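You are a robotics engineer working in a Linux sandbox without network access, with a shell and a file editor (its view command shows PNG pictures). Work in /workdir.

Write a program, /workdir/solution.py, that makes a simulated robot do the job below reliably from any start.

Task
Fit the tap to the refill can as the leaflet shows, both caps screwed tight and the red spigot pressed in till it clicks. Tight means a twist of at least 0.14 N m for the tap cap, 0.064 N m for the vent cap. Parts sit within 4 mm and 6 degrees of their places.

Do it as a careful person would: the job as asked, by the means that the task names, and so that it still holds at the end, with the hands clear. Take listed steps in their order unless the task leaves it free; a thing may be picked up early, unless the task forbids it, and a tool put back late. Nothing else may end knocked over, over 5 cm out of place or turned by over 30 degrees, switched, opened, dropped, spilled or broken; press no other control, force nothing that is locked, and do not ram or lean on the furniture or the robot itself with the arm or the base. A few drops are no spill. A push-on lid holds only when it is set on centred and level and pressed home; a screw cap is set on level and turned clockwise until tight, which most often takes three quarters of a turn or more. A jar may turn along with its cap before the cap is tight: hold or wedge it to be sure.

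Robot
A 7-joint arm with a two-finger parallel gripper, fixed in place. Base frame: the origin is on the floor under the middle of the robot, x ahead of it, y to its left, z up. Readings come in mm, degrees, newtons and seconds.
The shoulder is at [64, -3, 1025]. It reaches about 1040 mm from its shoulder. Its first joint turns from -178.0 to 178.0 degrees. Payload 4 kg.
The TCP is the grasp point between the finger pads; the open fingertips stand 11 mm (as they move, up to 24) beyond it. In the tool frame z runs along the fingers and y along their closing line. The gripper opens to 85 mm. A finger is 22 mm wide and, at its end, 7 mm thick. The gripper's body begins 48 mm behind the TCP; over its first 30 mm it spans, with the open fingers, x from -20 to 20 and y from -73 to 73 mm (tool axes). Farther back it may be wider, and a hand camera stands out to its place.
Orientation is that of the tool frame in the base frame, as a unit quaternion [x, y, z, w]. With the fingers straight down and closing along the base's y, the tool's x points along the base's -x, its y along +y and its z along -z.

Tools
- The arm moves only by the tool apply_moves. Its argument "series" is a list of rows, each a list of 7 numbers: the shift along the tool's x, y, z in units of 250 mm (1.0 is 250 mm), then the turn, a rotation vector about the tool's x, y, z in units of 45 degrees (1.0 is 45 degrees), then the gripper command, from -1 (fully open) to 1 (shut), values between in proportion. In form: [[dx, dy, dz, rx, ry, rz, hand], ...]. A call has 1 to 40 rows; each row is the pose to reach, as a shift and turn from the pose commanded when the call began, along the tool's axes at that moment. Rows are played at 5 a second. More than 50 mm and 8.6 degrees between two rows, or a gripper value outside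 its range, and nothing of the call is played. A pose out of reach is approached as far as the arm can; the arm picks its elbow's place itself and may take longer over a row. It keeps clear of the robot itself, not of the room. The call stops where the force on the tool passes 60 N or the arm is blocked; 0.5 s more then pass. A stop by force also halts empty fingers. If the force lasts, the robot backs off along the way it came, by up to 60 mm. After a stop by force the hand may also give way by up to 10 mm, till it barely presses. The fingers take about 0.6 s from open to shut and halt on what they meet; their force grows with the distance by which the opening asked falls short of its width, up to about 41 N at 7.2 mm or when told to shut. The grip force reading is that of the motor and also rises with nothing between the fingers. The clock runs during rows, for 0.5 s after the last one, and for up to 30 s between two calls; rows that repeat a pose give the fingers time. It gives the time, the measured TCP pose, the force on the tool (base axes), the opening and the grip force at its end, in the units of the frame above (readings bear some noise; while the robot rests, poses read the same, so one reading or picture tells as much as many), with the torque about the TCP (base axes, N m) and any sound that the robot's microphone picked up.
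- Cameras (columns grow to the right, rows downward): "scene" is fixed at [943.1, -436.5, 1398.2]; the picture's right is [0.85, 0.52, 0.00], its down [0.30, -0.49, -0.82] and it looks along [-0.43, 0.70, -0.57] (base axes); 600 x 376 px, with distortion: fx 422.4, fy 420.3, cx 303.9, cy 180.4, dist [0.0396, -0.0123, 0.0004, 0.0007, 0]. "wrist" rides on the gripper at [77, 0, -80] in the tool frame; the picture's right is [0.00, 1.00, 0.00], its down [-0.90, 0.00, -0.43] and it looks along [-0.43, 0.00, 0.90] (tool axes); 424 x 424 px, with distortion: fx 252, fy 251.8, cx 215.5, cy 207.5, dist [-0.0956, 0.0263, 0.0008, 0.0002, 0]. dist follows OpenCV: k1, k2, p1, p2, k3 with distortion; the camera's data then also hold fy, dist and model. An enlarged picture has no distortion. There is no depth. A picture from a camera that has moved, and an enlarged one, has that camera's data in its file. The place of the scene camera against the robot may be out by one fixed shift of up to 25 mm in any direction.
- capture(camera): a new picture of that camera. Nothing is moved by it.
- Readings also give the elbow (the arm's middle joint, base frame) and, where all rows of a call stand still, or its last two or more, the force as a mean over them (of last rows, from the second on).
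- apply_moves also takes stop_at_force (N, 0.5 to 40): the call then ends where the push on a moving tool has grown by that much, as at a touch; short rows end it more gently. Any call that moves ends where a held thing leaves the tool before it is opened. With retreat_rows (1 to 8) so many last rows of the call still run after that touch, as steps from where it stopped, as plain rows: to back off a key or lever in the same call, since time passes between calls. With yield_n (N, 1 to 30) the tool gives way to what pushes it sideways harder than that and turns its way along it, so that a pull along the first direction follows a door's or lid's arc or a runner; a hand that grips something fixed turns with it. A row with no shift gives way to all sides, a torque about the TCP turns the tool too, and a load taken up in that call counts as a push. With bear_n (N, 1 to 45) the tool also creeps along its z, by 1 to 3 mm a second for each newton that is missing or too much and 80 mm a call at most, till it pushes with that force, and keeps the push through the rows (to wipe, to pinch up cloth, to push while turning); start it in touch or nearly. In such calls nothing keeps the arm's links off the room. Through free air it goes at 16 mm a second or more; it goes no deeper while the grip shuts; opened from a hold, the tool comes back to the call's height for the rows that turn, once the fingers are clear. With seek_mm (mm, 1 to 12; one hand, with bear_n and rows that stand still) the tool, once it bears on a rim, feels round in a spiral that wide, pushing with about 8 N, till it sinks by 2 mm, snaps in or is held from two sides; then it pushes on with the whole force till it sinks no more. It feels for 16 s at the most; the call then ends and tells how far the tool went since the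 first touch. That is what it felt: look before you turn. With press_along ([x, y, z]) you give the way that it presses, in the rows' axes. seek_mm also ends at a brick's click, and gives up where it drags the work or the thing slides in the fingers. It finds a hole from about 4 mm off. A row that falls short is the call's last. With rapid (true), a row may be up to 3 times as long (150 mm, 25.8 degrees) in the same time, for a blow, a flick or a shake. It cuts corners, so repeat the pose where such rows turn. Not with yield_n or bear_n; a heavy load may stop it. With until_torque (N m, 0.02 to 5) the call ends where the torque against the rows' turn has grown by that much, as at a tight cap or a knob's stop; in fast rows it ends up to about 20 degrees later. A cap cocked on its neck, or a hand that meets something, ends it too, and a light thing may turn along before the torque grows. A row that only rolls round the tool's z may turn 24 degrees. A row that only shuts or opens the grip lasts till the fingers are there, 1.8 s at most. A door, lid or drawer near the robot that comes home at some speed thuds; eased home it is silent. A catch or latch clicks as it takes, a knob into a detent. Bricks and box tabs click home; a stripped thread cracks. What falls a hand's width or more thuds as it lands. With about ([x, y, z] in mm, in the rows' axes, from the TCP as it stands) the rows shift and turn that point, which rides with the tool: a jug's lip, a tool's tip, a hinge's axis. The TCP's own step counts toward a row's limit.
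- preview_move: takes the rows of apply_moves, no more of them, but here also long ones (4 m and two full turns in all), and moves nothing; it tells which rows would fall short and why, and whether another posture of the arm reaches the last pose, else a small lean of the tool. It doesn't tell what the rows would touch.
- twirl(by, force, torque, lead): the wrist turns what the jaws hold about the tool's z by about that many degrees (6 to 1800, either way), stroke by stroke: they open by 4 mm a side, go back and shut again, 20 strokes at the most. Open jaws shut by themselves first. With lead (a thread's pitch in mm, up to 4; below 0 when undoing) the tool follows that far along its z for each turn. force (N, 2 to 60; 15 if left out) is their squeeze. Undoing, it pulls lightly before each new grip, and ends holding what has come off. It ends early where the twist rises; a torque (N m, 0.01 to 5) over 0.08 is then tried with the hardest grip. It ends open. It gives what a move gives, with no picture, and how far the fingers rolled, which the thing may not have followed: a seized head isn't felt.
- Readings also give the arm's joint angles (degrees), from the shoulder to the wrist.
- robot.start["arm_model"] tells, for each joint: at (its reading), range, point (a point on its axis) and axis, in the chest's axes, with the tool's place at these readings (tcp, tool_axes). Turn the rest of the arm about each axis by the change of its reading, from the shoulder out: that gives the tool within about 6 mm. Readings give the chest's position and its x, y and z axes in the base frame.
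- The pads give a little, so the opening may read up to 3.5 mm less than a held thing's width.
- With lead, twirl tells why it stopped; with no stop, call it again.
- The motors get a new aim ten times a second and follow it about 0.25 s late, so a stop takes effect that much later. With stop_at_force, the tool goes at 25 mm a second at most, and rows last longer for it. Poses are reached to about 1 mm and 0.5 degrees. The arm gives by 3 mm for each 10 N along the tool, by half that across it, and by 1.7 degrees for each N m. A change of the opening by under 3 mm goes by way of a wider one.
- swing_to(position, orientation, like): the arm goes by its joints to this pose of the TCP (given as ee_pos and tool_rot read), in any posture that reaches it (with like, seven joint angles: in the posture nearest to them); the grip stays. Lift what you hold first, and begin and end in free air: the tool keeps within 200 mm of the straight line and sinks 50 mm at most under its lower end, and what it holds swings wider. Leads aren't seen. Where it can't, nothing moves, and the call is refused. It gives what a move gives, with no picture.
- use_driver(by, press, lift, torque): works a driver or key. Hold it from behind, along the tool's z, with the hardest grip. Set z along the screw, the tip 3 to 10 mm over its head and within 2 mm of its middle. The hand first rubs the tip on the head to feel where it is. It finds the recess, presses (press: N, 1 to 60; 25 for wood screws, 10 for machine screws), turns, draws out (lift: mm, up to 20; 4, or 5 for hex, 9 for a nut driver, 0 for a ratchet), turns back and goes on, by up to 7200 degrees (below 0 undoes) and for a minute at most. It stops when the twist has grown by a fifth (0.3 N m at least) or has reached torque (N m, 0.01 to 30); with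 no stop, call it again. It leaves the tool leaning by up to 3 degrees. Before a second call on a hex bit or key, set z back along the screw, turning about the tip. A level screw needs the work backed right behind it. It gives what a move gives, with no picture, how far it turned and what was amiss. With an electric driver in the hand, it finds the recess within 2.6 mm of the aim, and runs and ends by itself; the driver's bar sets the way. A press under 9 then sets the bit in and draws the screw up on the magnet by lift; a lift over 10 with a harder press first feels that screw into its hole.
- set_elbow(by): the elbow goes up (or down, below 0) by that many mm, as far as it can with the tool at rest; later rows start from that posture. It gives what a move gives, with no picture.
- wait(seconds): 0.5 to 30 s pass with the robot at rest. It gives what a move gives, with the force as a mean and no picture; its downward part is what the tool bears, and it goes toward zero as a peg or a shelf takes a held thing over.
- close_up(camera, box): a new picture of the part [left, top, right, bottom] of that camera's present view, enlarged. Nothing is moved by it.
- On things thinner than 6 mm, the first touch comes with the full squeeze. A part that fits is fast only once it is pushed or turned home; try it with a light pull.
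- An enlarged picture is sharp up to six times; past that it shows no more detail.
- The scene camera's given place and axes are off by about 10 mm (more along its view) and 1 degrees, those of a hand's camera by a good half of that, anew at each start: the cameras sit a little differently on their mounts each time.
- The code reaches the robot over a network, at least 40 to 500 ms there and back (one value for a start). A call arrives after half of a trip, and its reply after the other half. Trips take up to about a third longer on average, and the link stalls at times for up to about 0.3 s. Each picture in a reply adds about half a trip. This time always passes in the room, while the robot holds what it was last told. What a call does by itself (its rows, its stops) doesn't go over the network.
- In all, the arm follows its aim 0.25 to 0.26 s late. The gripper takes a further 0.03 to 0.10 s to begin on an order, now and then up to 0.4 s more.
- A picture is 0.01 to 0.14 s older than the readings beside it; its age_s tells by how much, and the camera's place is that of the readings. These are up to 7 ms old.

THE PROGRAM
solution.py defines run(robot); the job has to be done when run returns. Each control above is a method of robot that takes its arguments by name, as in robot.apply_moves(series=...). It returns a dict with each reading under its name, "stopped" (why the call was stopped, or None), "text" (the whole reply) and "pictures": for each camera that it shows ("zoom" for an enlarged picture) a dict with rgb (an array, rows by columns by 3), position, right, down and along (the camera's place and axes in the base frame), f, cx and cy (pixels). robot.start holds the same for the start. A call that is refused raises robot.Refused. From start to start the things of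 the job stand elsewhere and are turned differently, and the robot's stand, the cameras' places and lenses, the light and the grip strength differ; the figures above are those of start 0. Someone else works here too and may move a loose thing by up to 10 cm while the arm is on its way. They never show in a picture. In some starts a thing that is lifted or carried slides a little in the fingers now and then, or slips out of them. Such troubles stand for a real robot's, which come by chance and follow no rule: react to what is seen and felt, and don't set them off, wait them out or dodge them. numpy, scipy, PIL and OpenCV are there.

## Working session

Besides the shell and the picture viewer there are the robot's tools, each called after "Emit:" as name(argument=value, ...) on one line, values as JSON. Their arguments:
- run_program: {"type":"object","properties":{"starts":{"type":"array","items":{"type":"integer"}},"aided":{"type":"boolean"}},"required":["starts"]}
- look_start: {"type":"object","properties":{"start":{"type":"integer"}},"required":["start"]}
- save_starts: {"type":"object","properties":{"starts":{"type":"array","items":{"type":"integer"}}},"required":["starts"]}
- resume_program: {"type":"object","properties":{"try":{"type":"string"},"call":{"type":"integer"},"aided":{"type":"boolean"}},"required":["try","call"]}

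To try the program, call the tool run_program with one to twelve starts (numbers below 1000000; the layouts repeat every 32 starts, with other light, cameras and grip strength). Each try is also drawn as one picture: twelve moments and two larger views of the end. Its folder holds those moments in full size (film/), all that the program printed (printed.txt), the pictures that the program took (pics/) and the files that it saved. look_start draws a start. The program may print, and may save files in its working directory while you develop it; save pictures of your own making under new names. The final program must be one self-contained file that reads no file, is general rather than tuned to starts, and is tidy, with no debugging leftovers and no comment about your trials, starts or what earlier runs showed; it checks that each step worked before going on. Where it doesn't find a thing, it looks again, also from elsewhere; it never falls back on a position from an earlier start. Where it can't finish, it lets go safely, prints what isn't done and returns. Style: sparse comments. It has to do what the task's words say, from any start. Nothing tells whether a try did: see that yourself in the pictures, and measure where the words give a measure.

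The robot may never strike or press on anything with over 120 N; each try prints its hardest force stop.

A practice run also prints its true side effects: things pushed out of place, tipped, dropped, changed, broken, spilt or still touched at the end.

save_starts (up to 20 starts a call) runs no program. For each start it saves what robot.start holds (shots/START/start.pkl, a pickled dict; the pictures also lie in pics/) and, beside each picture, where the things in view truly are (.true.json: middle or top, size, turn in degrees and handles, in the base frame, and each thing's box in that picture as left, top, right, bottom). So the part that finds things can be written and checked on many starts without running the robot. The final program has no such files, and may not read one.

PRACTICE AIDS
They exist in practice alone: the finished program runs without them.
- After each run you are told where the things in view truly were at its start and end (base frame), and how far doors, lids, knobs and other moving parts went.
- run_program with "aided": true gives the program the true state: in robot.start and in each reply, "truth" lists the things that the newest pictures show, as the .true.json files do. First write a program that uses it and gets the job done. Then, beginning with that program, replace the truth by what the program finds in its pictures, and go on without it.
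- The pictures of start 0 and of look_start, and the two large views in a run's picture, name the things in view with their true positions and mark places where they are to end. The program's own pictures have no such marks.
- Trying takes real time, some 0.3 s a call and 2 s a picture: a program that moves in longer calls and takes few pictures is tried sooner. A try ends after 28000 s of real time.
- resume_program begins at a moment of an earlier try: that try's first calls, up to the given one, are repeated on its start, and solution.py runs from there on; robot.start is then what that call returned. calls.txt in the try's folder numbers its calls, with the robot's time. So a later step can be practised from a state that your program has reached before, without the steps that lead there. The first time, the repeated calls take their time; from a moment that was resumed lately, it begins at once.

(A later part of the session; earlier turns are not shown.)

View /workdir/v/m.png

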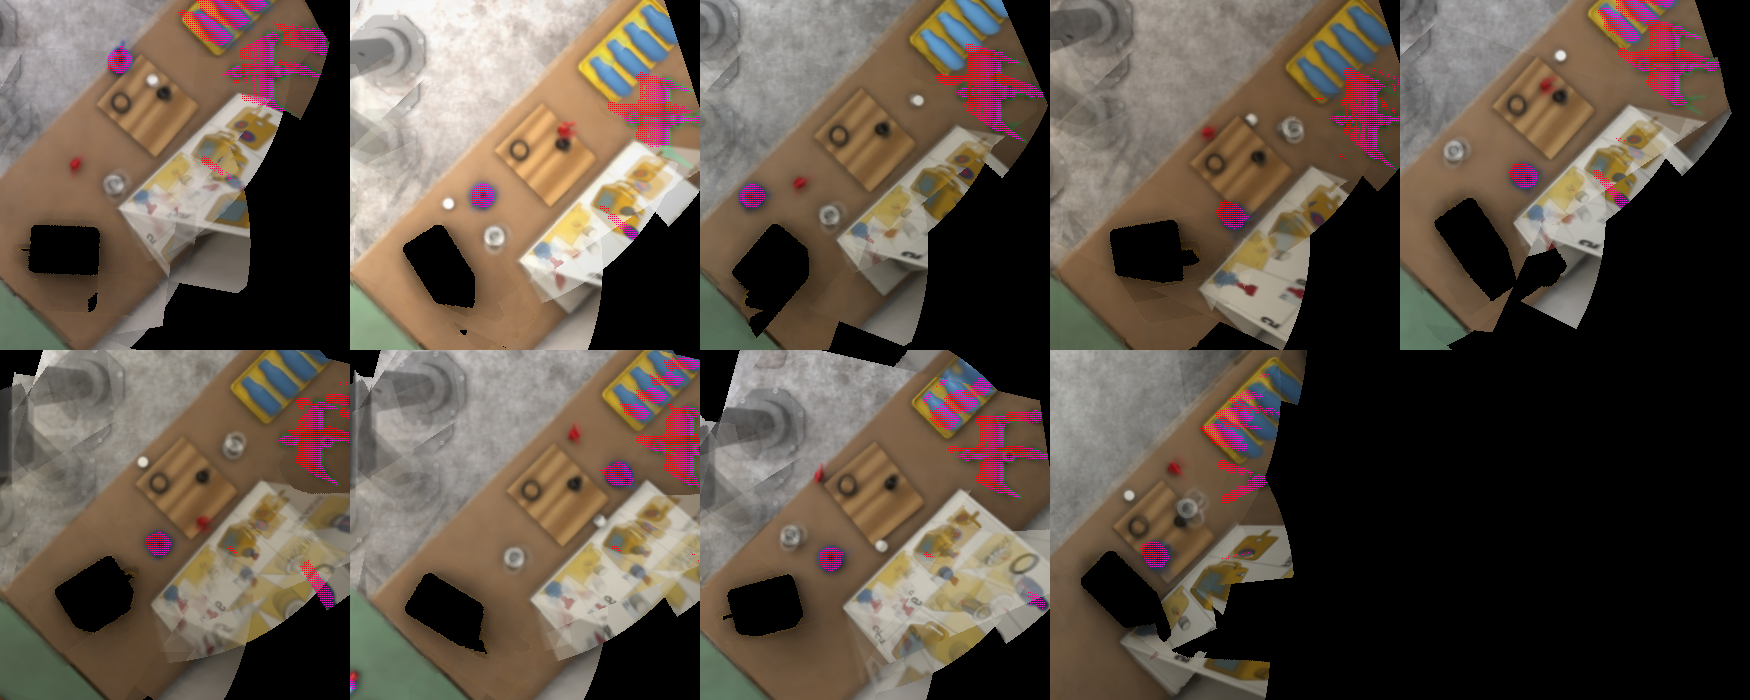

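```bash
cd /workdir && cat build.sh && ls -la . src && cat src/05_dev.py src/10_vision.py
```

```text
#!/bin/bash
cd /workdir; cat src/05_dev.py src/[1-8]*.py ${1:-src/90_run.py} > solution.py; python3 -m py_compile solution.py
.:
total 132
drwxr-xr-x  9 agent agent  4096 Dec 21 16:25 .
drwxr-xr-x 22 root  root   4096 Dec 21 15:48 ..
drwxr-xr-x  2 agent agent  4096 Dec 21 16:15 __pycache__
-rw-r--r--  1 agent agent  5111 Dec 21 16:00 base.py
-rwxr-xr-x  1 agent agent   126 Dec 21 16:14 build.sh
-rw-r--r--  1 agent agent  2264 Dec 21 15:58 cal.py
-rw-r--r--  1 agent agent  5848 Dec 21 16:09 dims.py
-rw-r--r--  1 agent agent   960 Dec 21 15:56 e1.py
-rw-r--r--  1 agent agent  1761 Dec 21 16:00 e2.py
-rw-r--r--  1 agent agent   585 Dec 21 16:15 e3.py
-rw-r--r--  1 agent agent   536 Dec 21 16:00 lm.py
-rw-r--r--  1 agent agent   316 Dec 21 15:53 mont.py
-rw-r--r--  1 agent agent  1351 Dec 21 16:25 off.py
drwxr-xr-x  2 agent agent  4096 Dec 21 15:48 pics
drwxr-xr-x 15 agent agent  4096 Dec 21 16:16 runs
drwxr-xr-x 18 agent agent  4096 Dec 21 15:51 shots
-rw-r--r--  1 agent agent 34780 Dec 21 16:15 solution.py
drwxr-xr-x  2 agent agent  4096 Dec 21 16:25 src
drwxr-xr-x  3 agent agent  4096 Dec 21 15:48 start0
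-rw-r--r--  1 agent agent  1294 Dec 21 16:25 t1.py
drwxr-xr-x  2 agent agent  4096 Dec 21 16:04 v
-rw-r--r--  1 agent agent  1137 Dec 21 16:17 vm.py

src:
total 64
drwxr-xr-x 2 agent agent  4096 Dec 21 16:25 .
drwxr-xr-x 9 agent agent  4096 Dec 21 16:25 ..
-rw-r--r-- 1 agent agent  1666 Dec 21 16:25 05_dev.py
-rw-r--r-- 1 agent agent 14625 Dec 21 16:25 10_vision.py
-rw-r--r-- 1 agent agent  2933 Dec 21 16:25 20_models.py
-rw-r--r-- 1 agent agent  9879 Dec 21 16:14 30_arm.py
-rw-r--r-- 1 agent agent  5038 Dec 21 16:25 40_eyes.py
-rw-r--r-- 1 agent agent 12119 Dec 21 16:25 50_find.py
import pickle as _pickle, sys as _sys, time as _time, numpy as _np
_np.set_printoptions(precision=2,suppress=True,linewidth=220)
_LOG=[]; _OUT=open('notes.txt','w'); _T=[0.0]; _TR=open('trace.txt','w')
def note(*a):
    print(f'[{_T[0]:.0f}]',*a,file=_OUT,flush=True)
def trace(arm):
    r=arm.reply; _T[0]=r['time']
    extra={k:v for k,v in r.items() if k not in('time','ee_pos','tool_rot','ft_force','ft_torque','gripper_width','gripper_force','joint angles','stopped','text','pictures','elbow','chest position','chest axes','truth','arm_model',"joints allow a turn about the tool's z of",'mean force','stops so far')}
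    who=[];f=_sys._getframe(2)
    while f and len(who)<3: who.append(f.f_code.co_name);f=f.f_back
    print(r['time'],'<'.join(who),'p',r['ee_pos'],'yaw %.1f lean %.1f'%(heading(-arm.pose.R[:,0]),180-arm.pose.tilt),'F',r.get('mean force',r['ft_force']),'T',r['ft_torque'],'w',r['gripper_width'],r['gripper_force'],'q',[round(q) for q in r['joint angles']],r['stopped'] or '',extra or '',file=_TR,flush=True)
    if r['stopped'] or extra: note('!!',who,r['stopped'],extra)
def keep(name,view):
    _LOG.append([name,view,[],_T[0]])
def mark(views,model,pose):
    for l in _LOG[-12:]:
        if any(l[1] is v for v in views): l[2].append((model,pose))
def dump():
    out=[]
    for name,v,marks,t in _LOG:
        dots=[v.project(p(m.edges(p,v,5,True)[0])) for m,p in marks]
        out.append(dict(name=name,t=t,rgb=v.rgb,f=v.f,centre=v.centre,pose=(v.pose.p,v.pose.R),given=(v.given.p,v.given.R),blind=_np.packbits(v.blind),dots=dots,marks=[(getattr(m,'name','can'),p.p,p.R) for m,p in marks]))
    _pickle.dump(out,open('views.pkl','wb'))
"""Fits the tap to the refill can: strainer, sealing ring, tap cap, spigot, vent cap."""
import itertools

import cv2
import numpy as np
from scipy.optimize import least_squares
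from scipy.spatial import ConvexHull, cKDTree
from scipy.spatial.transform import Rotation as Rot

X, Y, Z = np.eye(3)


class Trouble(Exception):
    """A step that cannot be finished."""


# ---------------------------------------------------------------- geometry

def unit(v):
    return v / np.linalg.norm(v)


def turn(axis, degrees):
    return Rot.from_rotvec(unit(axis) * degrees, degrees=True).as_matrix()


def angle(a, b):
    return np.degrees(np.arctan2(np.linalg.norm(np.cross(a, b)), a @ b))


def heading(v):
    return np.degrees(np.arctan2(v[1], v[0]))


def wrap(degrees, period=360):
    return (degrees + period / 2) % period - period / 2


def shortest_turn(a, b):
    axis = np.cross(a, b)
    if np.linalg.norm(axis) < 1e-8:
        axis = np.cross(a, X if abs(a[0]) < 0.9 else Y)
    return turn(axis, angle(a, b))


class Pose:
    def __init__(self, p=(0, 0, 0), R=np.eye(3)):
        self.p, self.R = np.array(p, float), np.array(R, float)

    def __call__(self, points):
        return np.asarray(points, float) @ self.R.T + self.p

    def __matmul__(self, other):
        return Pose(self(other.p), self.R @ other.R)

    def local(self, points):
        return (np.asarray(points, float) - self.p) @ self.R

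    def inv(self):
        return Pose(-self.p @ self.R, self.R.T)

    def shifted(self, by):
        return Pose(self.p + by, self.R)

    def turned(self, R, about=None):
        about = self.p if about is None else about
        return Pose(about + R @ (self.p - about), R @ self.R)

    @property
    def axis(self):
        return self.R[:, 2]

    @property
    def tilt(self):
        return angle(self.axis, Z)

    @property
    def yaw(self):
        return heading(shortest_turn(self.axis, Z) @ self.R[:, 0])


def circle(r, z, x=0.0, n=48):
    a = np.arange(n) * 2 * np.pi / n
    return np.c_[x + r * np.cos(a), r * np.sin(a), np.full(n, float(z))]


def lathe(*profile, x=0.0):
    return np.vstack([circle(r, z, x) for r, z in profile])


def rounded(corners, r):
    ball = np.vstack([circle(np.cos(e), np.sin(e), n=16) for e in np.radians(np.arange(-90, 91, 22.5))])
    return (np.array(corners, float)[:, None] + r * ball).reshape(-1, 3)


def box(xs, ys, zs):
    return np.array(list(itertools.product(xs, ys, zs)), float)


class Solid:
    """A convex body."""
    SIDES = np.vstack([circle(1, 0, n=16), circle(0.5 ** 0.5, 0.5 ** 0.5, n=8), circle(0.5 ** 0.5, -0.5 ** 0.5, n=8), Z, -Z])

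    def __init__(self, points):
        hull = ConvexHull(points)
        self.points = points[hull.vertices]
        self.planes = np.unique(hull.equations.round(5), axis=0)
        self.extent = (self.points @ self.SIDES.T).max(0)

    def gap(self, points):
        return (points @ self.SIDES.T - self.extent).max(-1)

    def entry(self, eye, points):
        """How far before each point the ray from the eye enters the body; nan where it misses."""
        rays = points - eye
        length = np.linalg.norm(rays, axis=1)
        slope = (rays / length[:, None]) @ self.planes[:, :3].T
        slope[np.abs(slope) < 1e-9] = 1e-9
        t = -(self.planes[:, :3] @ eye + self.planes[:, 3]) / slope
        enter = np.where(slope < 0, t, -np.inf).max(1)
        leave = np.where(slope > 0, t, np.inf).min(1)
        return np.where((enter < leave - 0.3) & (leave > 0), length - enter, np.nan)


class Model:
    """A thing made of convex bodies, with the rims that show as edges on it."""

    def __init__(self, colour, bodies, rims=()):
        self.colour = colour
        self.solids = [Solid(b) for b in bodies]
        self.rims = list(rims)
        self.points = np.vstack([s.points for s in self.solids])
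        self.radius = np.ptp(self.points, axis=0).max() / 2
        self.middle = Z * (self.points[:, 2].min() + self.points[:, 2].max()) / 2

    def outlines(self, pose, view):
        for solid in self.solids:
            uv = view.project(pose(solid.points))
            order = cv2.convexHull(uv.astype(np.float32), returnPoints=False)[:, 0]
            yield solid.points[order], uv[order]

    def mask(self, pose, view):
        mask = np.zeros(view.rgb.shape[:2], np.uint8)
        for _, uv in self.outlines(pose, view):
            cv2.fillConvexPoly(mask, np.round(np.clip(uv, -9000, 9000) * 8).astype(np.int32), 1, shift=3)
        return mask > 0

    def edges(self, pose, view, spacing, rims):
        """Visible edge samples: model points, outward picture normals, and whether on the silhouette."""
        loops = list(self.outlines(pose, view))
        if rims:
            loops += [(rim, view.project(pose(rim))) for rim in self.rims]
        points, normals, owner = [], [], []
        for k, (loop, uv) in enumerate(loops):
            step = np.roll(uv, -1, 0) - uv
            length = np.linalg.norm(step, axis=1) + 1e-9
            run = np.r_[0, np.cumsum(length)]
            at = np.arange(0, run[-1], max(spacing, run[-1] / 150))
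            i = np.searchsorted(run, at, "right") - 1
            t = ((at - run[i]) / length[i])[:, None]
            points.append(loop[i] * (1 - t) + loop[(i + 1) % len(loop)] * t)
            normals.append(step[i] @ [[0, -1], [1, 0]] / length[i, None])
            owner.append(np.full(len(i), k))
        points, normals, owner = np.vstack(points), np.vstack(normals), np.concatenate(owner)
        eye = pose.local(view.pose.p)
        hidden, outer = np.zeros(len(points), bool), owner < len(self.solids)
        for k, solid in enumerate(self.solids):
            depth = np.where(owner == k, np.nan, solid.entry(eye, points))
            hidden |= depth > 0.6
            outer &= np.isnan(depth)
        keep = ~hidden if rims else outer
        return points[keep], normals[keep], outer[keep]


# ---------------------------------------------------------------- pictures

def ramp(value, low, high):
    return np.clip((value - low) / (high - low), 0, 1)


class View:
    """A pinhole picture with its camera's pose; blind marks pixels that tell nothing."""

    def __init__(self, picture, mount=Pose()):
        self.rgb, self.f = picture["rgb"], picture["f"]
        self.centre = np.array([picture["cx"], picture["cy"]]) - 0.5
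        axes = np.array([picture["right"], picture["down"], picture["along"]]).T
        self.given = Pose(picture["position"], Rot.from_matrix(axes).as_matrix())
        self.pose = self.given @ mount
        self.smooth = cv2.GaussianBlur(self.rgb.astype(np.float32), (0, 0), 0.9)
        self.blind = np.zeros(self.rgb.shape[:2], bool)
        self.shades = {}

    def project(self, points):
        v = self.pose.local(points)
        return self.f * v[..., :2] / np.maximum(v[..., 2:], 1.0) + self.centre

    def rays(self, uv):
        uv = np.asarray(uv, float)
        return np.concatenate([(uv - self.centre) / self.f, np.ones_like(uv[..., :1])], -1)

    def scale(self, point):
        """Pixels for each mm at that point."""
        return self.f / max(self.pose.local(point)[2], 20.0)

    def sample(self, image, uv, outside=0.0):
        uv = np.asarray(uv, np.float32)
        return cv2.remap(image, uv[..., 0], uv[..., 1], cv2.INTER_LINEAR,
                         borderMode=cv2.BORDER_CONSTANT, borderValue=(outside,) * 3)

    def sees(self, uv):
        return self.sample(self.blind.astype(np.float32), uv, 1.0) < 0.01

    def shade(self, colour):
        """How much each pixel looks like that colour, 0 to 1."""
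        if colour not in self.shades:
            r, g, b = np.moveaxis(self.smooth + 4, 2, 0)
            grey = ramp(b / r, 0.66, 0.80) * ramp(r / b, 0.66, 0.8) * ramp(r / g, 0.75, 0.88)
            self.shades[colour] = {
                "blue": lambda: ramp(b / r, 1.2, 1.7) * ramp(b / g, 1.15, 1.4),
                "red": lambda: ramp(r / np.maximum(g, b), 1.8, 2.5),
                "yellow": lambda: ramp(b / g, 0.52, 0.40) * ramp(g / r, 0.55, 0.66) * ramp(g / r, 1.1, 0.98),
                "green": lambda: ramp(g / r, 1.3, 1.7) * ramp(g / b, 1.1, 1.3),
                "wood": lambda: ramp(b / r, 0.76, 0.68) * ramp(g / r, 0.92, 0.86) * ramp(g / r, 0.5, 0.58),
                "white": lambda: grey * ramp(g, 25, 50),
                "black": lambda: ramp(b / r, 0.45, 0.65) * ramp(np.maximum(r, b) / np.median(r[~self.blind]), 0.85, 0.6),
            }[colour]().astype(np.float32)
        return self.shades[colour]


def match(model, pose, view, reach, by_colour):
    """Finds, for each edge sample, how far along its normal the picture shows that edge."""
    scale = view.scale(pose(model.middle))
    points, normals, outer = model.edges(pose, view, 14 if by_colour else 7, not by_colour)
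    if not len(points):
        return None
    uv = view.project(pose(points))
    half = max(reach * scale, 2.5)
    n = int(min(np.ceil(half), 14))
    offsets = np.arange(-n - 1, n + 2) * half / n
    lines = uv[:, None] + normals[:, None] * offsets[:, None]
    seen = view.sees(lines).all(1)
    if by_colour:
        odds = view.sample(view.shade(model.colour), lines) - 0.5
        gain = np.cumsum(odds, 1) - odds / 2
        value = gain[:, 1:-1] - 0.08 * np.abs(np.arange(-n, n + 1))
        best = value.argmax(1)
        strength = np.where(best == 2 * n, 0.15, np.where(best == 0, 0.4, 1.0))
        shift = offsets[1:-1][best]
    else:
        along = normals[:, None] @ [[0, 1], [-1, 0]]
        colours = sum(view.sample(view.smooth, lines + along * k) for k in (-2, 0, 2)) / 3
        slope = np.linalg.norm(np.gradient(np.sqrt(colours + 8), axis=1), axis=2) * n / half
        inner = slope[:, 1:-1]
        peak = (inner >= slope[:, :-2]) & (inner >= slope[:, 2:])
        best = (np.sqrt(inner) * peak * np.exp(-(offsets[1:-1] / half) ** 2)).argmax(1)
        rows = np.arange(len(best))
        a, b, c = (slope[rows, best + k] for k in range(3))
        shift = offsets[1:-1][best] + np.clip((a - c) / (2 * np.minimum(a - 2 * b + c, -1e-6)), -1, 1) * half / n
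        strength = ramp(b, 0.04, 0.25) * peak[rows, best]
    return dict(view=view, points=points[seen], normals=normals[seen], outer=outer[seen], scale=scale,
                target=(uv + normals * shift[:, None])[seen], miss=shift[seen] / scale, strength=strength[seen])


ANY, UPRIGHT, SLIDE = np.eye(6), np.eye(6)[[0, 1, 2, 5]], np.eye(6)[:3]
COARSE = [(r, True) for r in (12, 12, 12, 8, 8, 6, 6, 4, 4, 3)]
FINE = [(r, False) for r in (2.5, 2, 1.5, 1, 1, 0.7, 0.7)]


def fit(model, pose, views, stages, free=ANY):
    """Moves the pose, along the free rows of shift and turn, till its edges lie on the pictures' edges."""
    for reach, by_colour in stages:
        found = [m for m in (match(model, pose, v, reach, by_colour) for v in views) if m and len(m["miss"])]
        if not found:
            break
        middle, slopes = pose(model.middle), []
        for m in found:
            view, world = m["view"], pose(m["points"])
            v = view.pose.local(world)
            pull = np.c_[m["normals"], -(m["normals"] * v[:, :2]).sum(1) / v[:, 2]] * view.f / v[:, 2:]
            pull = pull @ view.pose.R.T / m["scale"]
            slopes.append(np.c_[pull, np.cross(world - middle, pull) / model.radius] @ free.T)
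        J = np.vstack(slopes)
        miss, strength = (np.concatenate([m[k] for m in found]) for k in ("miss", "strength"))
        step = np.zeros(len(free))
        for width in (1.0, 0.5, 0.25):
            weight = strength / (1 + ((miss - J @ step) / (width * reach)) ** 2)
            step = np.linalg.solve(J.T @ (J * weight[:, None]) + 0.15 * np.eye(len(free)), J.T @ (weight * miss))
        step = step @ free
        pose = pose.turned(Rot.from_rotvec(step[3:] / model.radius).as_matrix(), middle).shifted(step[:3])
    return pose


def support(model, pose, views):
    """The share of the model's silhouette that the pictures bear out, 0 to 1."""
    hits = []
    for view in views:
        m = match(model, pose, view, 1.2, False)
        if m:
            near = np.abs(m["miss"]) < max(0.45, 1.0 / m["scale"])
            hits.append((near * ramp(m["strength"], 0, 0.4))[m["outer"]])
    hits = np.concatenate(hits) if hits else []
    return float(np.mean(hits)) if len(hits) >= 10 else 0.0


def calibrate(views):
    """From features seen in several pictures: the hand camera's place against its given one, and their points."""
    sift = cv2.SIFT_create(contrastThreshold=0.02, enable_precise_upscale=True)
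    features = [sift.detectAndCompute(cv2.cvtColor(v.rgb, cv2.COLOR_RGB2GRAY), (~v.blind).astype(np.uint8))
                for v in views]
    pairs = []
    for i, j in itertools.combinations(range(len(views)), 2):
        (ka, da), (kb, db) = features[i], features[j]
        if len(ka) > 1 and len(kb) > 1:
            pairs += [(i, j, *views[i].rays(ka[m.queryIdx].pt), *views[j].rays(kb[m.trainIdx].pt))
                      for m, second in cv2.BFMatcher().knnMatch(da, db, k=2) if m.distance < 0.7 * second.distance]
    if len(pairs) < 200:
        return None, None
    pairs = np.array(pairs)
    i, j, a, b = pairs[:, 0].astype(int), pairs[:, 1].astype(int), pairs[:, 2:5], pairs[:, 5:]
    axes, eyes = np.array([v.given.R for v in views]), np.array([v.given.p for v in views])
    f = np.array([v.f for v in views])

    def mount(x):
        return Pose(x[:3], Rot.from_rotvec(x[3:] / 1000).as_matrix())

    def sights(x):
        R, eye = axes @ mount(x).R, eyes + axes @ x[:3]
        return R, eye[i], eye[j] - eye[i], np.einsum("nij,nj->ni", R[i], a), np.einsum("nij,nj->ni", R[j], b)

    def misfit(x):
        R, _, base, ra, rb = sights(x)
        la = np.einsum("nji,nj->ni", R[i], np.cross(base, rb))[:, :2] / f[i, None]
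        lb = np.einsum("nji,nj->ni", R[j], np.cross(base, ra))[:, :2] / f[j, None]
        return (ra * np.cross(base, rb)).sum(1) / np.sqrt((la ** 2 + lb ** 2).sum(1) + 1e-9)

    x = np.zeros(6)
    for width in (3, 1, 0.3):
        result = least_squares(misfit, x, loss="cauchy", f_scale=width)
        x = result.x
    good = np.abs(misfit(x)) < 1
    note("CAL", len(good), good.sum(), x.round(2), (np.sqrt(np.diag(np.linalg.inv(result.jac.T @ result.jac))) * misfit(x)[good].std()).round(2))  # DEV
    if good.sum() < 150:
        return None, None
    _, eye, base, ra, rb = sights(x)
    across = np.cross(ra, rb)
    depth = (np.cross(base, rb) * across).sum(1) / ((across ** 2).sum(1) + 1e-9)
    good &= (depth > 0) & (np.linalg.norm(across, axis=1) > 0.15)
    return mount(x), (eye + ra * depth[:, None])[good]
```

```bash
cd /workdir && cat src/20_models.py src/30_arm.py
```

```text
# ---------------------------------------------------------------- the things, in mm, each standing on its origin

class Part(Model):
    """A part to be fitted.

    The pads close on its axis at height `pinch`, across `width`, reaching down to `lowest`; `spins` are the
    directions of the closing line that suit it, and `period` is the turn after which it looks the same.
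    """

    def __init__(self, name, colour, bodies, rims, seat, width, pinch, lowest, spins=range(0, 360, 15), period=0):
        super().__init__(colour, bodies, rims)
        self.name, self.seat, self.spins, self.period = name, Pose(seat), spins, period
        self.width, self.pinch, self.lowest = width, pinch, lowest
        self.height = self.points[:, 2].max()


VENT_X, CAN_TOP, NECK_TOP, VENT_TOP = 95.0, 145.0, 167.0, 161.0

# The can's origin is under its big neck, x runs to its handle, and the label faces -y.
CAN = Model("yellow",
            [rounded(box((-30.2, 110.2), (-43.2, 43.2), (14.5, CAN_TOP - 14.5)), 14.5),
             lathe((23.6, CAN_TOP), (23.6, NECK_TOP)),
             lathe((8.4, CAN_TOP), (8.4, VENT_TOP), x=VENT_X),
             rounded([(125, 0, 45), (151, 0, 45), (160.7, 0, 55), (160.7, 0, 115), (151, 0, 124.5), (125, 0, 124.5)], 8.7)],
            [circle(23.6, NECK_TOP), circle(19.4, NECK_TOP), circle(8.4, VENT_TOP, VENT_X), circle(4.7, VENT_TOP, VENT_X)])

STRAINER = Part("strainer", "white",
                [lathe((13, 0), (17.5, 4), (17.5, 36.2)), lathe((23.4, 36.2), (23.4, 37.7)), lathe((16.6, 37.7), (16.6, 41))],
                [circle(23.4, 37.7), circle(16.6, 41), circle(13.7, 41)],
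                seat=(0, 0, NECK_TOP - 36.2), width=46.8, pinch=37, lowest=32.5)
RING = Part("sealing ring", "black", [lathe((23.2, 0), (23.2, 4))], [circle(17.4, 4)],
            seat=(0, 0, NECK_TOP + 1.5), width=46.4, pinch=3.5, lowest=-0.5)
CAP = Part("tap cap", "blue",
           [lathe((28, 0), (28, 24)), lathe((13.4, 24), (13.4, 50)),
            lathe((5.7, 12.5), (5.7, 34)) @ turn(X, 90).T + 37.4 * Z],
           [circle(8.8, 50)],
           seat=(0, 0, 150), width=56, pinch=15, lowest=5,
           spins=[s + d for s in (0, 180) for d in range(-45, 46, 15)], period=360)
SPIGOT = Part("spigot", "red",
              [lathe((6.7, 0), (8.3, 2.8), (8.3, 23.3)), lathe((12.4, 23.3), (12.4, 26)),
               rounded(box((-15.3, 15.3), (-1.4, 1.4), (28.6, 39.8)), 2.2)],
              [], seat=(0, 0, 150 + 50 - 23.3), width=7.2, pinch=36, lowest=27.5, spins=(90, 270), period=180)
VENT = Part("vent cap", "white", [lathe((12.5, 0), (12.5, 15.4), (11, 17))], [],
            seat=(VENT_X, 0, 146), width=25, pinch=11, lowest=3)
PARTS = (STRAINER, RING, CAP, SPIGOT, VENT)

BOARD_TOP, HOLDER = 10.0, np.array([45.0, 30.0, 0])
BOARD = Model("wood", [box((-85, 85), (-100, 100), (0, BOARD_TOP)), lathe((21, 10), (21, 24)) + [-42, -60, 0],
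                       lathe((14, 10), (14, 36)) + HOLDER])


# ---------------------------------------------------------------- the arm

def tip(width):
    """How far the fingertips stand beyond the TCP at that opening."""
    return np.sqrt(57.15 ** 2 - (width / 2 - 5.85) ** 2) - 32.85


def finger_bodies(width):
    """Each finger's pad and the links behind it, in the tool frame."""
    end, half, out = tip(width), width / 2, 62 + width / 8
    for side in (1, -1):
        yield np.vstack([box((-11, 11), (half, half + 7.5), [end]), box((-11, 11), (half, half + 14), [end - 38])]) * [1, side, 1]
        yield np.vstack([box((-19, 19), (half, half + 22), [end - 38]), box((-20, 20), (0, out), (-48, -80))]) * [1, side, 1]


def hand_points(width):
    """Points over the hand's surface, in the tool frame."""
    def grid(xs, ys, zs, step):
        return box(*(np.linspace(a, b, int(np.ceil((b - a) / step)) + 1) for a, b in (xs, ys, zs)))

    end, half, out = tip(width), width / 2, 62 + width / 8
    finger = np.vstack([box((-11, 0, 11), (half, half + 7.5), [end]),
                        box((-11, 11), (half + 1, half + 10), [end - 12]),
                        box((-11, 11), (half + 1, half + 14), [end - 25]),
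                        box((-19, 0, 19), (half + 2, half + 22), [end - 40]),
                        box((-16, 0, 16), [(half + 22 + out) / 2], [(end - 40 - 48) / 2]),
                        box((-20, 0, 20), (12, 30, 48, out), [-48]), box((-20, 0, 20), [out], (-64, -80))])
    return np.vstack([finger, finger * [1, -1, 1],
                      grid((60, 98), (-16, 16), (-98, -62), 19), grid((-58, -38), (-16, 16), (-115, -75), 21),
                      grid((50, 78), (-52, 52), (-160, -128), 35), circle(38, -80, n=10),
                      *(circle(47, z, n=10) for z in (-120, -170, -220, -270)), circle(60, -320, n=10)])


class Room:
    """What the hand has to keep clear of."""

    def __init__(self):
        self.table = None
        self.things = {}
        self.clutter = None

    def gap(self, points, without=(), table=True):
        """The least distance of each set of points (the last two axes) from the room."""
        flat = points.reshape(-1, 3)
        gap = np.full(len(flat), 100.0)
        if table and self.table is not None:
            gap = np.minimum(gap, flat[:, 2] - self.table)
        for model, pose in self.things.items():
            if model not in without:
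                near = np.flatnonzero(np.linalg.norm(flat - pose.p, axis=1) < np.linalg.norm(model.points, axis=1).max() + 45)
                local = pose.local(flat[near])
                for solid in model.solids:
                    gap[near] = np.minimum(gap[near], solid.gap(local))
        if self.clutter is not None:
            gap = np.minimum(gap, self.clutter.query(flat, distance_upper_bound=45)[0] - 4)
        return gap.reshape(points.shape[:-1]).min(-1)


class Arm:
    """Moves the tool through absolute poses, with the elbow kept up."""

    def __init__(self, robot, room):
        self.robot, self.room = robot, room
        start, model = robot.start, robot.start["arm_model"]
        points = np.array(model["point"])
        self.shoulder = np.array(start["chest position"]) + [points[0, 0], points[0, 1], points[1, 2]]
        self.upper, self.fore, self.hand = (np.linalg.norm(a - b) for a, b in (
            (points[3], points[1]), (points[5], points[3]), (model["tcp"], points[5])))
        self.stretch = self.upper + self.fore - 13
        self.command = -1.0
        self.load = None
        self.read(start)
        self.aim = self.pose

    def read(self, reply):
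        self.reply = reply
        self.pose = Pose(reply["ee_pos"], Rot.from_quat(reply["tool_rot"]).as_matrix())
        self.width = reply["gripper_width"]
        self.joints = np.array(reply["joint angles"])
        self.force = np.array(reply.get("mean force", reply["ft_force"]))
        self.stopped = reply.get("stopped")
        trace(self)  # DEV

    def wrist(self, p, z):
        """For the elbow up: the wrist's distance from the shoulder, the forearm's direction, the sixth joint's axis."""
        w = p - self.hand * z - self.shoulder
        d = np.linalg.norm(w, axis=-1)
        bearing = np.arctan2(w[..., 1], w[..., 0])
        pitch = np.arcsin(w[..., 2] / d) - np.arccos(np.clip((self.fore ** 2 + d ** 2 - self.upper ** 2) / (2 * self.fore * d), -1, 1))
        forearm = np.stack([np.cos(bearing) * np.cos(pitch), np.sin(bearing) * np.cos(pitch), np.sin(pitch)], -1)
        hinge = np.cross(forearm, z)
        return d, forearm, hinge / (np.linalg.norm(hinge, axis=-1, keepdims=True) + 1e-9)

    def roll(self, pose):
        """The last joint's angle at that pose."""
        hinge, y = self.wrist(pose.p, pose.axis)[2], -pose.R[:, 1]
        return np.degrees(np.arctan2(np.cross(y, hinge) @ pose.axis, hinge @ y))

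    def rolled(self, p, z, roll):
        y = -turn(-z, roll) @ self.wrist(p, z)[2]
        return Pose(p, np.array([np.cross(y, z), y, z]).T)

    def reaches(self, pose, roll_limit=160):
        d, forearm, hinge = self.wrist(pose.p, pose.axis)
        return (330 < d < self.stretch and 15 < angle(forearm, pose.axis) < 112
                and np.cross(forearm, hinge)[2] > -0.3 and abs(self.roll(pose)) < roll_limit)

    def points(self, width=None):
        points = hand_points(self.width if width is None else width)
        if self.load:
            part, held = self.load
            points = np.vstack([points, held(part.points[::8])])
        return points

    def play(self, poses, about=None, **options):
        """Plays poses as rows; tells whether they ran to their end."""
        for first in range(0, len(poses), 40):
            chunk = poses[first:first + 40]
            steps = [self.aim.inv() @ pose for pose in chunk]
            rows = [[*(s.p / 250), *(Rot.from_matrix(s.R).as_rotvec(degrees=True) / 45), self.command] for s in steps]
            self.read(self.robot.apply_moves(series=np.array(rows).tolist(), **options))
            if self.stopped or "bear_n" in options or np.linalg.norm(self.pose.p - chunk[-1].p) > 14:
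                self.aim = self.pose
                return not self.stopped and "bear_n" in options
            self.aim = chunk[-1]
        return True

    def line(self, goal, step=30.0, swing=7.0, **options):
        shift = goal.p - self.aim.p
        twist = Rot.from_matrix(goal.R @ self.aim.R.T).as_rotvec(degrees=True)
        n = int(max(1, np.ceil(np.linalg.norm(shift) / step), np.ceil(np.linalg.norm(twist) / swing)))
        return self.play([Pose(self.aim.p + shift * t, Rot.from_rotvec(twist * t, degrees=True).as_matrix() @ self.aim.R)
                          for t in np.arange(1, n + 1) / n], **options)

    def settle(self, goal, within=0.25):
        """Goes to a pose nearby and takes out what the arm falls short of it."""
        self.line(goal, step=15, swing=4)
        for _ in range(4):
            miss = goal.p - self.pose.p
            if np.linalg.norm(miss) < within or np.linalg.norm(miss) > 5:
                break
            self.line(Pose(self.aim.p + miss, goal.R @ self.pose.R.T @ self.aim.R))

    def grip(self, width):
        self.command = float(np.clip(1 - width / 42.5, -1, 1))
        self.play([self.aim] * 3)

    def rest(self, seconds=0.5):
        self.read(self.robot.wait(seconds=seconds))

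    def route(self, goal, level):
        """Poses up to that height of the TCP, round the shoulder and down to the goal."""
        def state(pose):
            w = pose.p - self.hand * pose.axis - self.shoulder
            return np.r_[np.hypot(w[0], w[1]), heading(w), w[2], pose.axis, self.roll(pose)]

        def raised(s):
            s = s.copy()
            s[2] = min(max(s[2], level - self.shoulder[2] - self.hand * s[5]), max(s[2], 500))
            return s

        def pose_of(s):
            radius = min(s[0], np.sqrt((self.stretch + 3) ** 2 - s[2] ** 2))
            z = unit(s[3:6])
            return self.rolled(self.shoulder + turn(Z, s[1]) @ [radius, 0, s[2]] + self.hand * z, z, s[6])

        a, b = state(self.aim), state(goal)
        if abs(a[6] - self.joints[6]) > 180:
            a[6] += 360 * np.sign(self.joints[6])
        poses = [self.aim]
        for start, end in itertools.pairwise([a, raised(a), raised(b), b]):
            for n in range(1, 120):
                leg = [pose_of(start + (end - start) * t) for t in np.arange(1, n + 1) / n] if n % 2 or n < 6 else None
                if leg and all(np.linalg.norm(q.p - p.p) < 40 and np.trace(q.R @ p.R.T) > 1 + 2 * np.cos(np.radians(8))
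                               for p, q in itertools.pairwise(poses[-1:] + leg)):
                    break
            if np.abs(end - start).max() > 1e-6:
                poses += leg
        return poses[1:] + [goal]

    def travel(self, goal):
        """Goes to the goal by the lowest way that is clear."""
        points = self.points()
        ends = self.room.gap(np.array([self.aim(points), goal(points)]))
        low, best = min(self.aim.p[2], goal.p[2]), None
        for level in low + np.arange(0, 400, 45):
            poses = self.route(goal, level)
            want = np.minimum(28, np.min([gap - 2 + 0.25 * np.linalg.norm([q.p - end.p for q in poses], axis=1)
                                          for gap, end in zip(ends, (self.aim, goal))], axis=0))
            spare = (self.room.gap(np.array([q(points) for q in poses])) - want).min()
            if best is None or spare > best[0] + 1:
                best = spare, poses
            if spare >= 0:
                break
        note("travel", len(best[1]), round(best[0], 1), goal.p, round(self.roll(goal)))  # DEV
        done = self.play(best[1])
        if abs(self.joints[2]) > 12:
            self.raise_elbow()
        return done

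    def raise_elbow(self):
        self.read(self.robot.set_elbow(by=250))
        self.aim = self.pose
```

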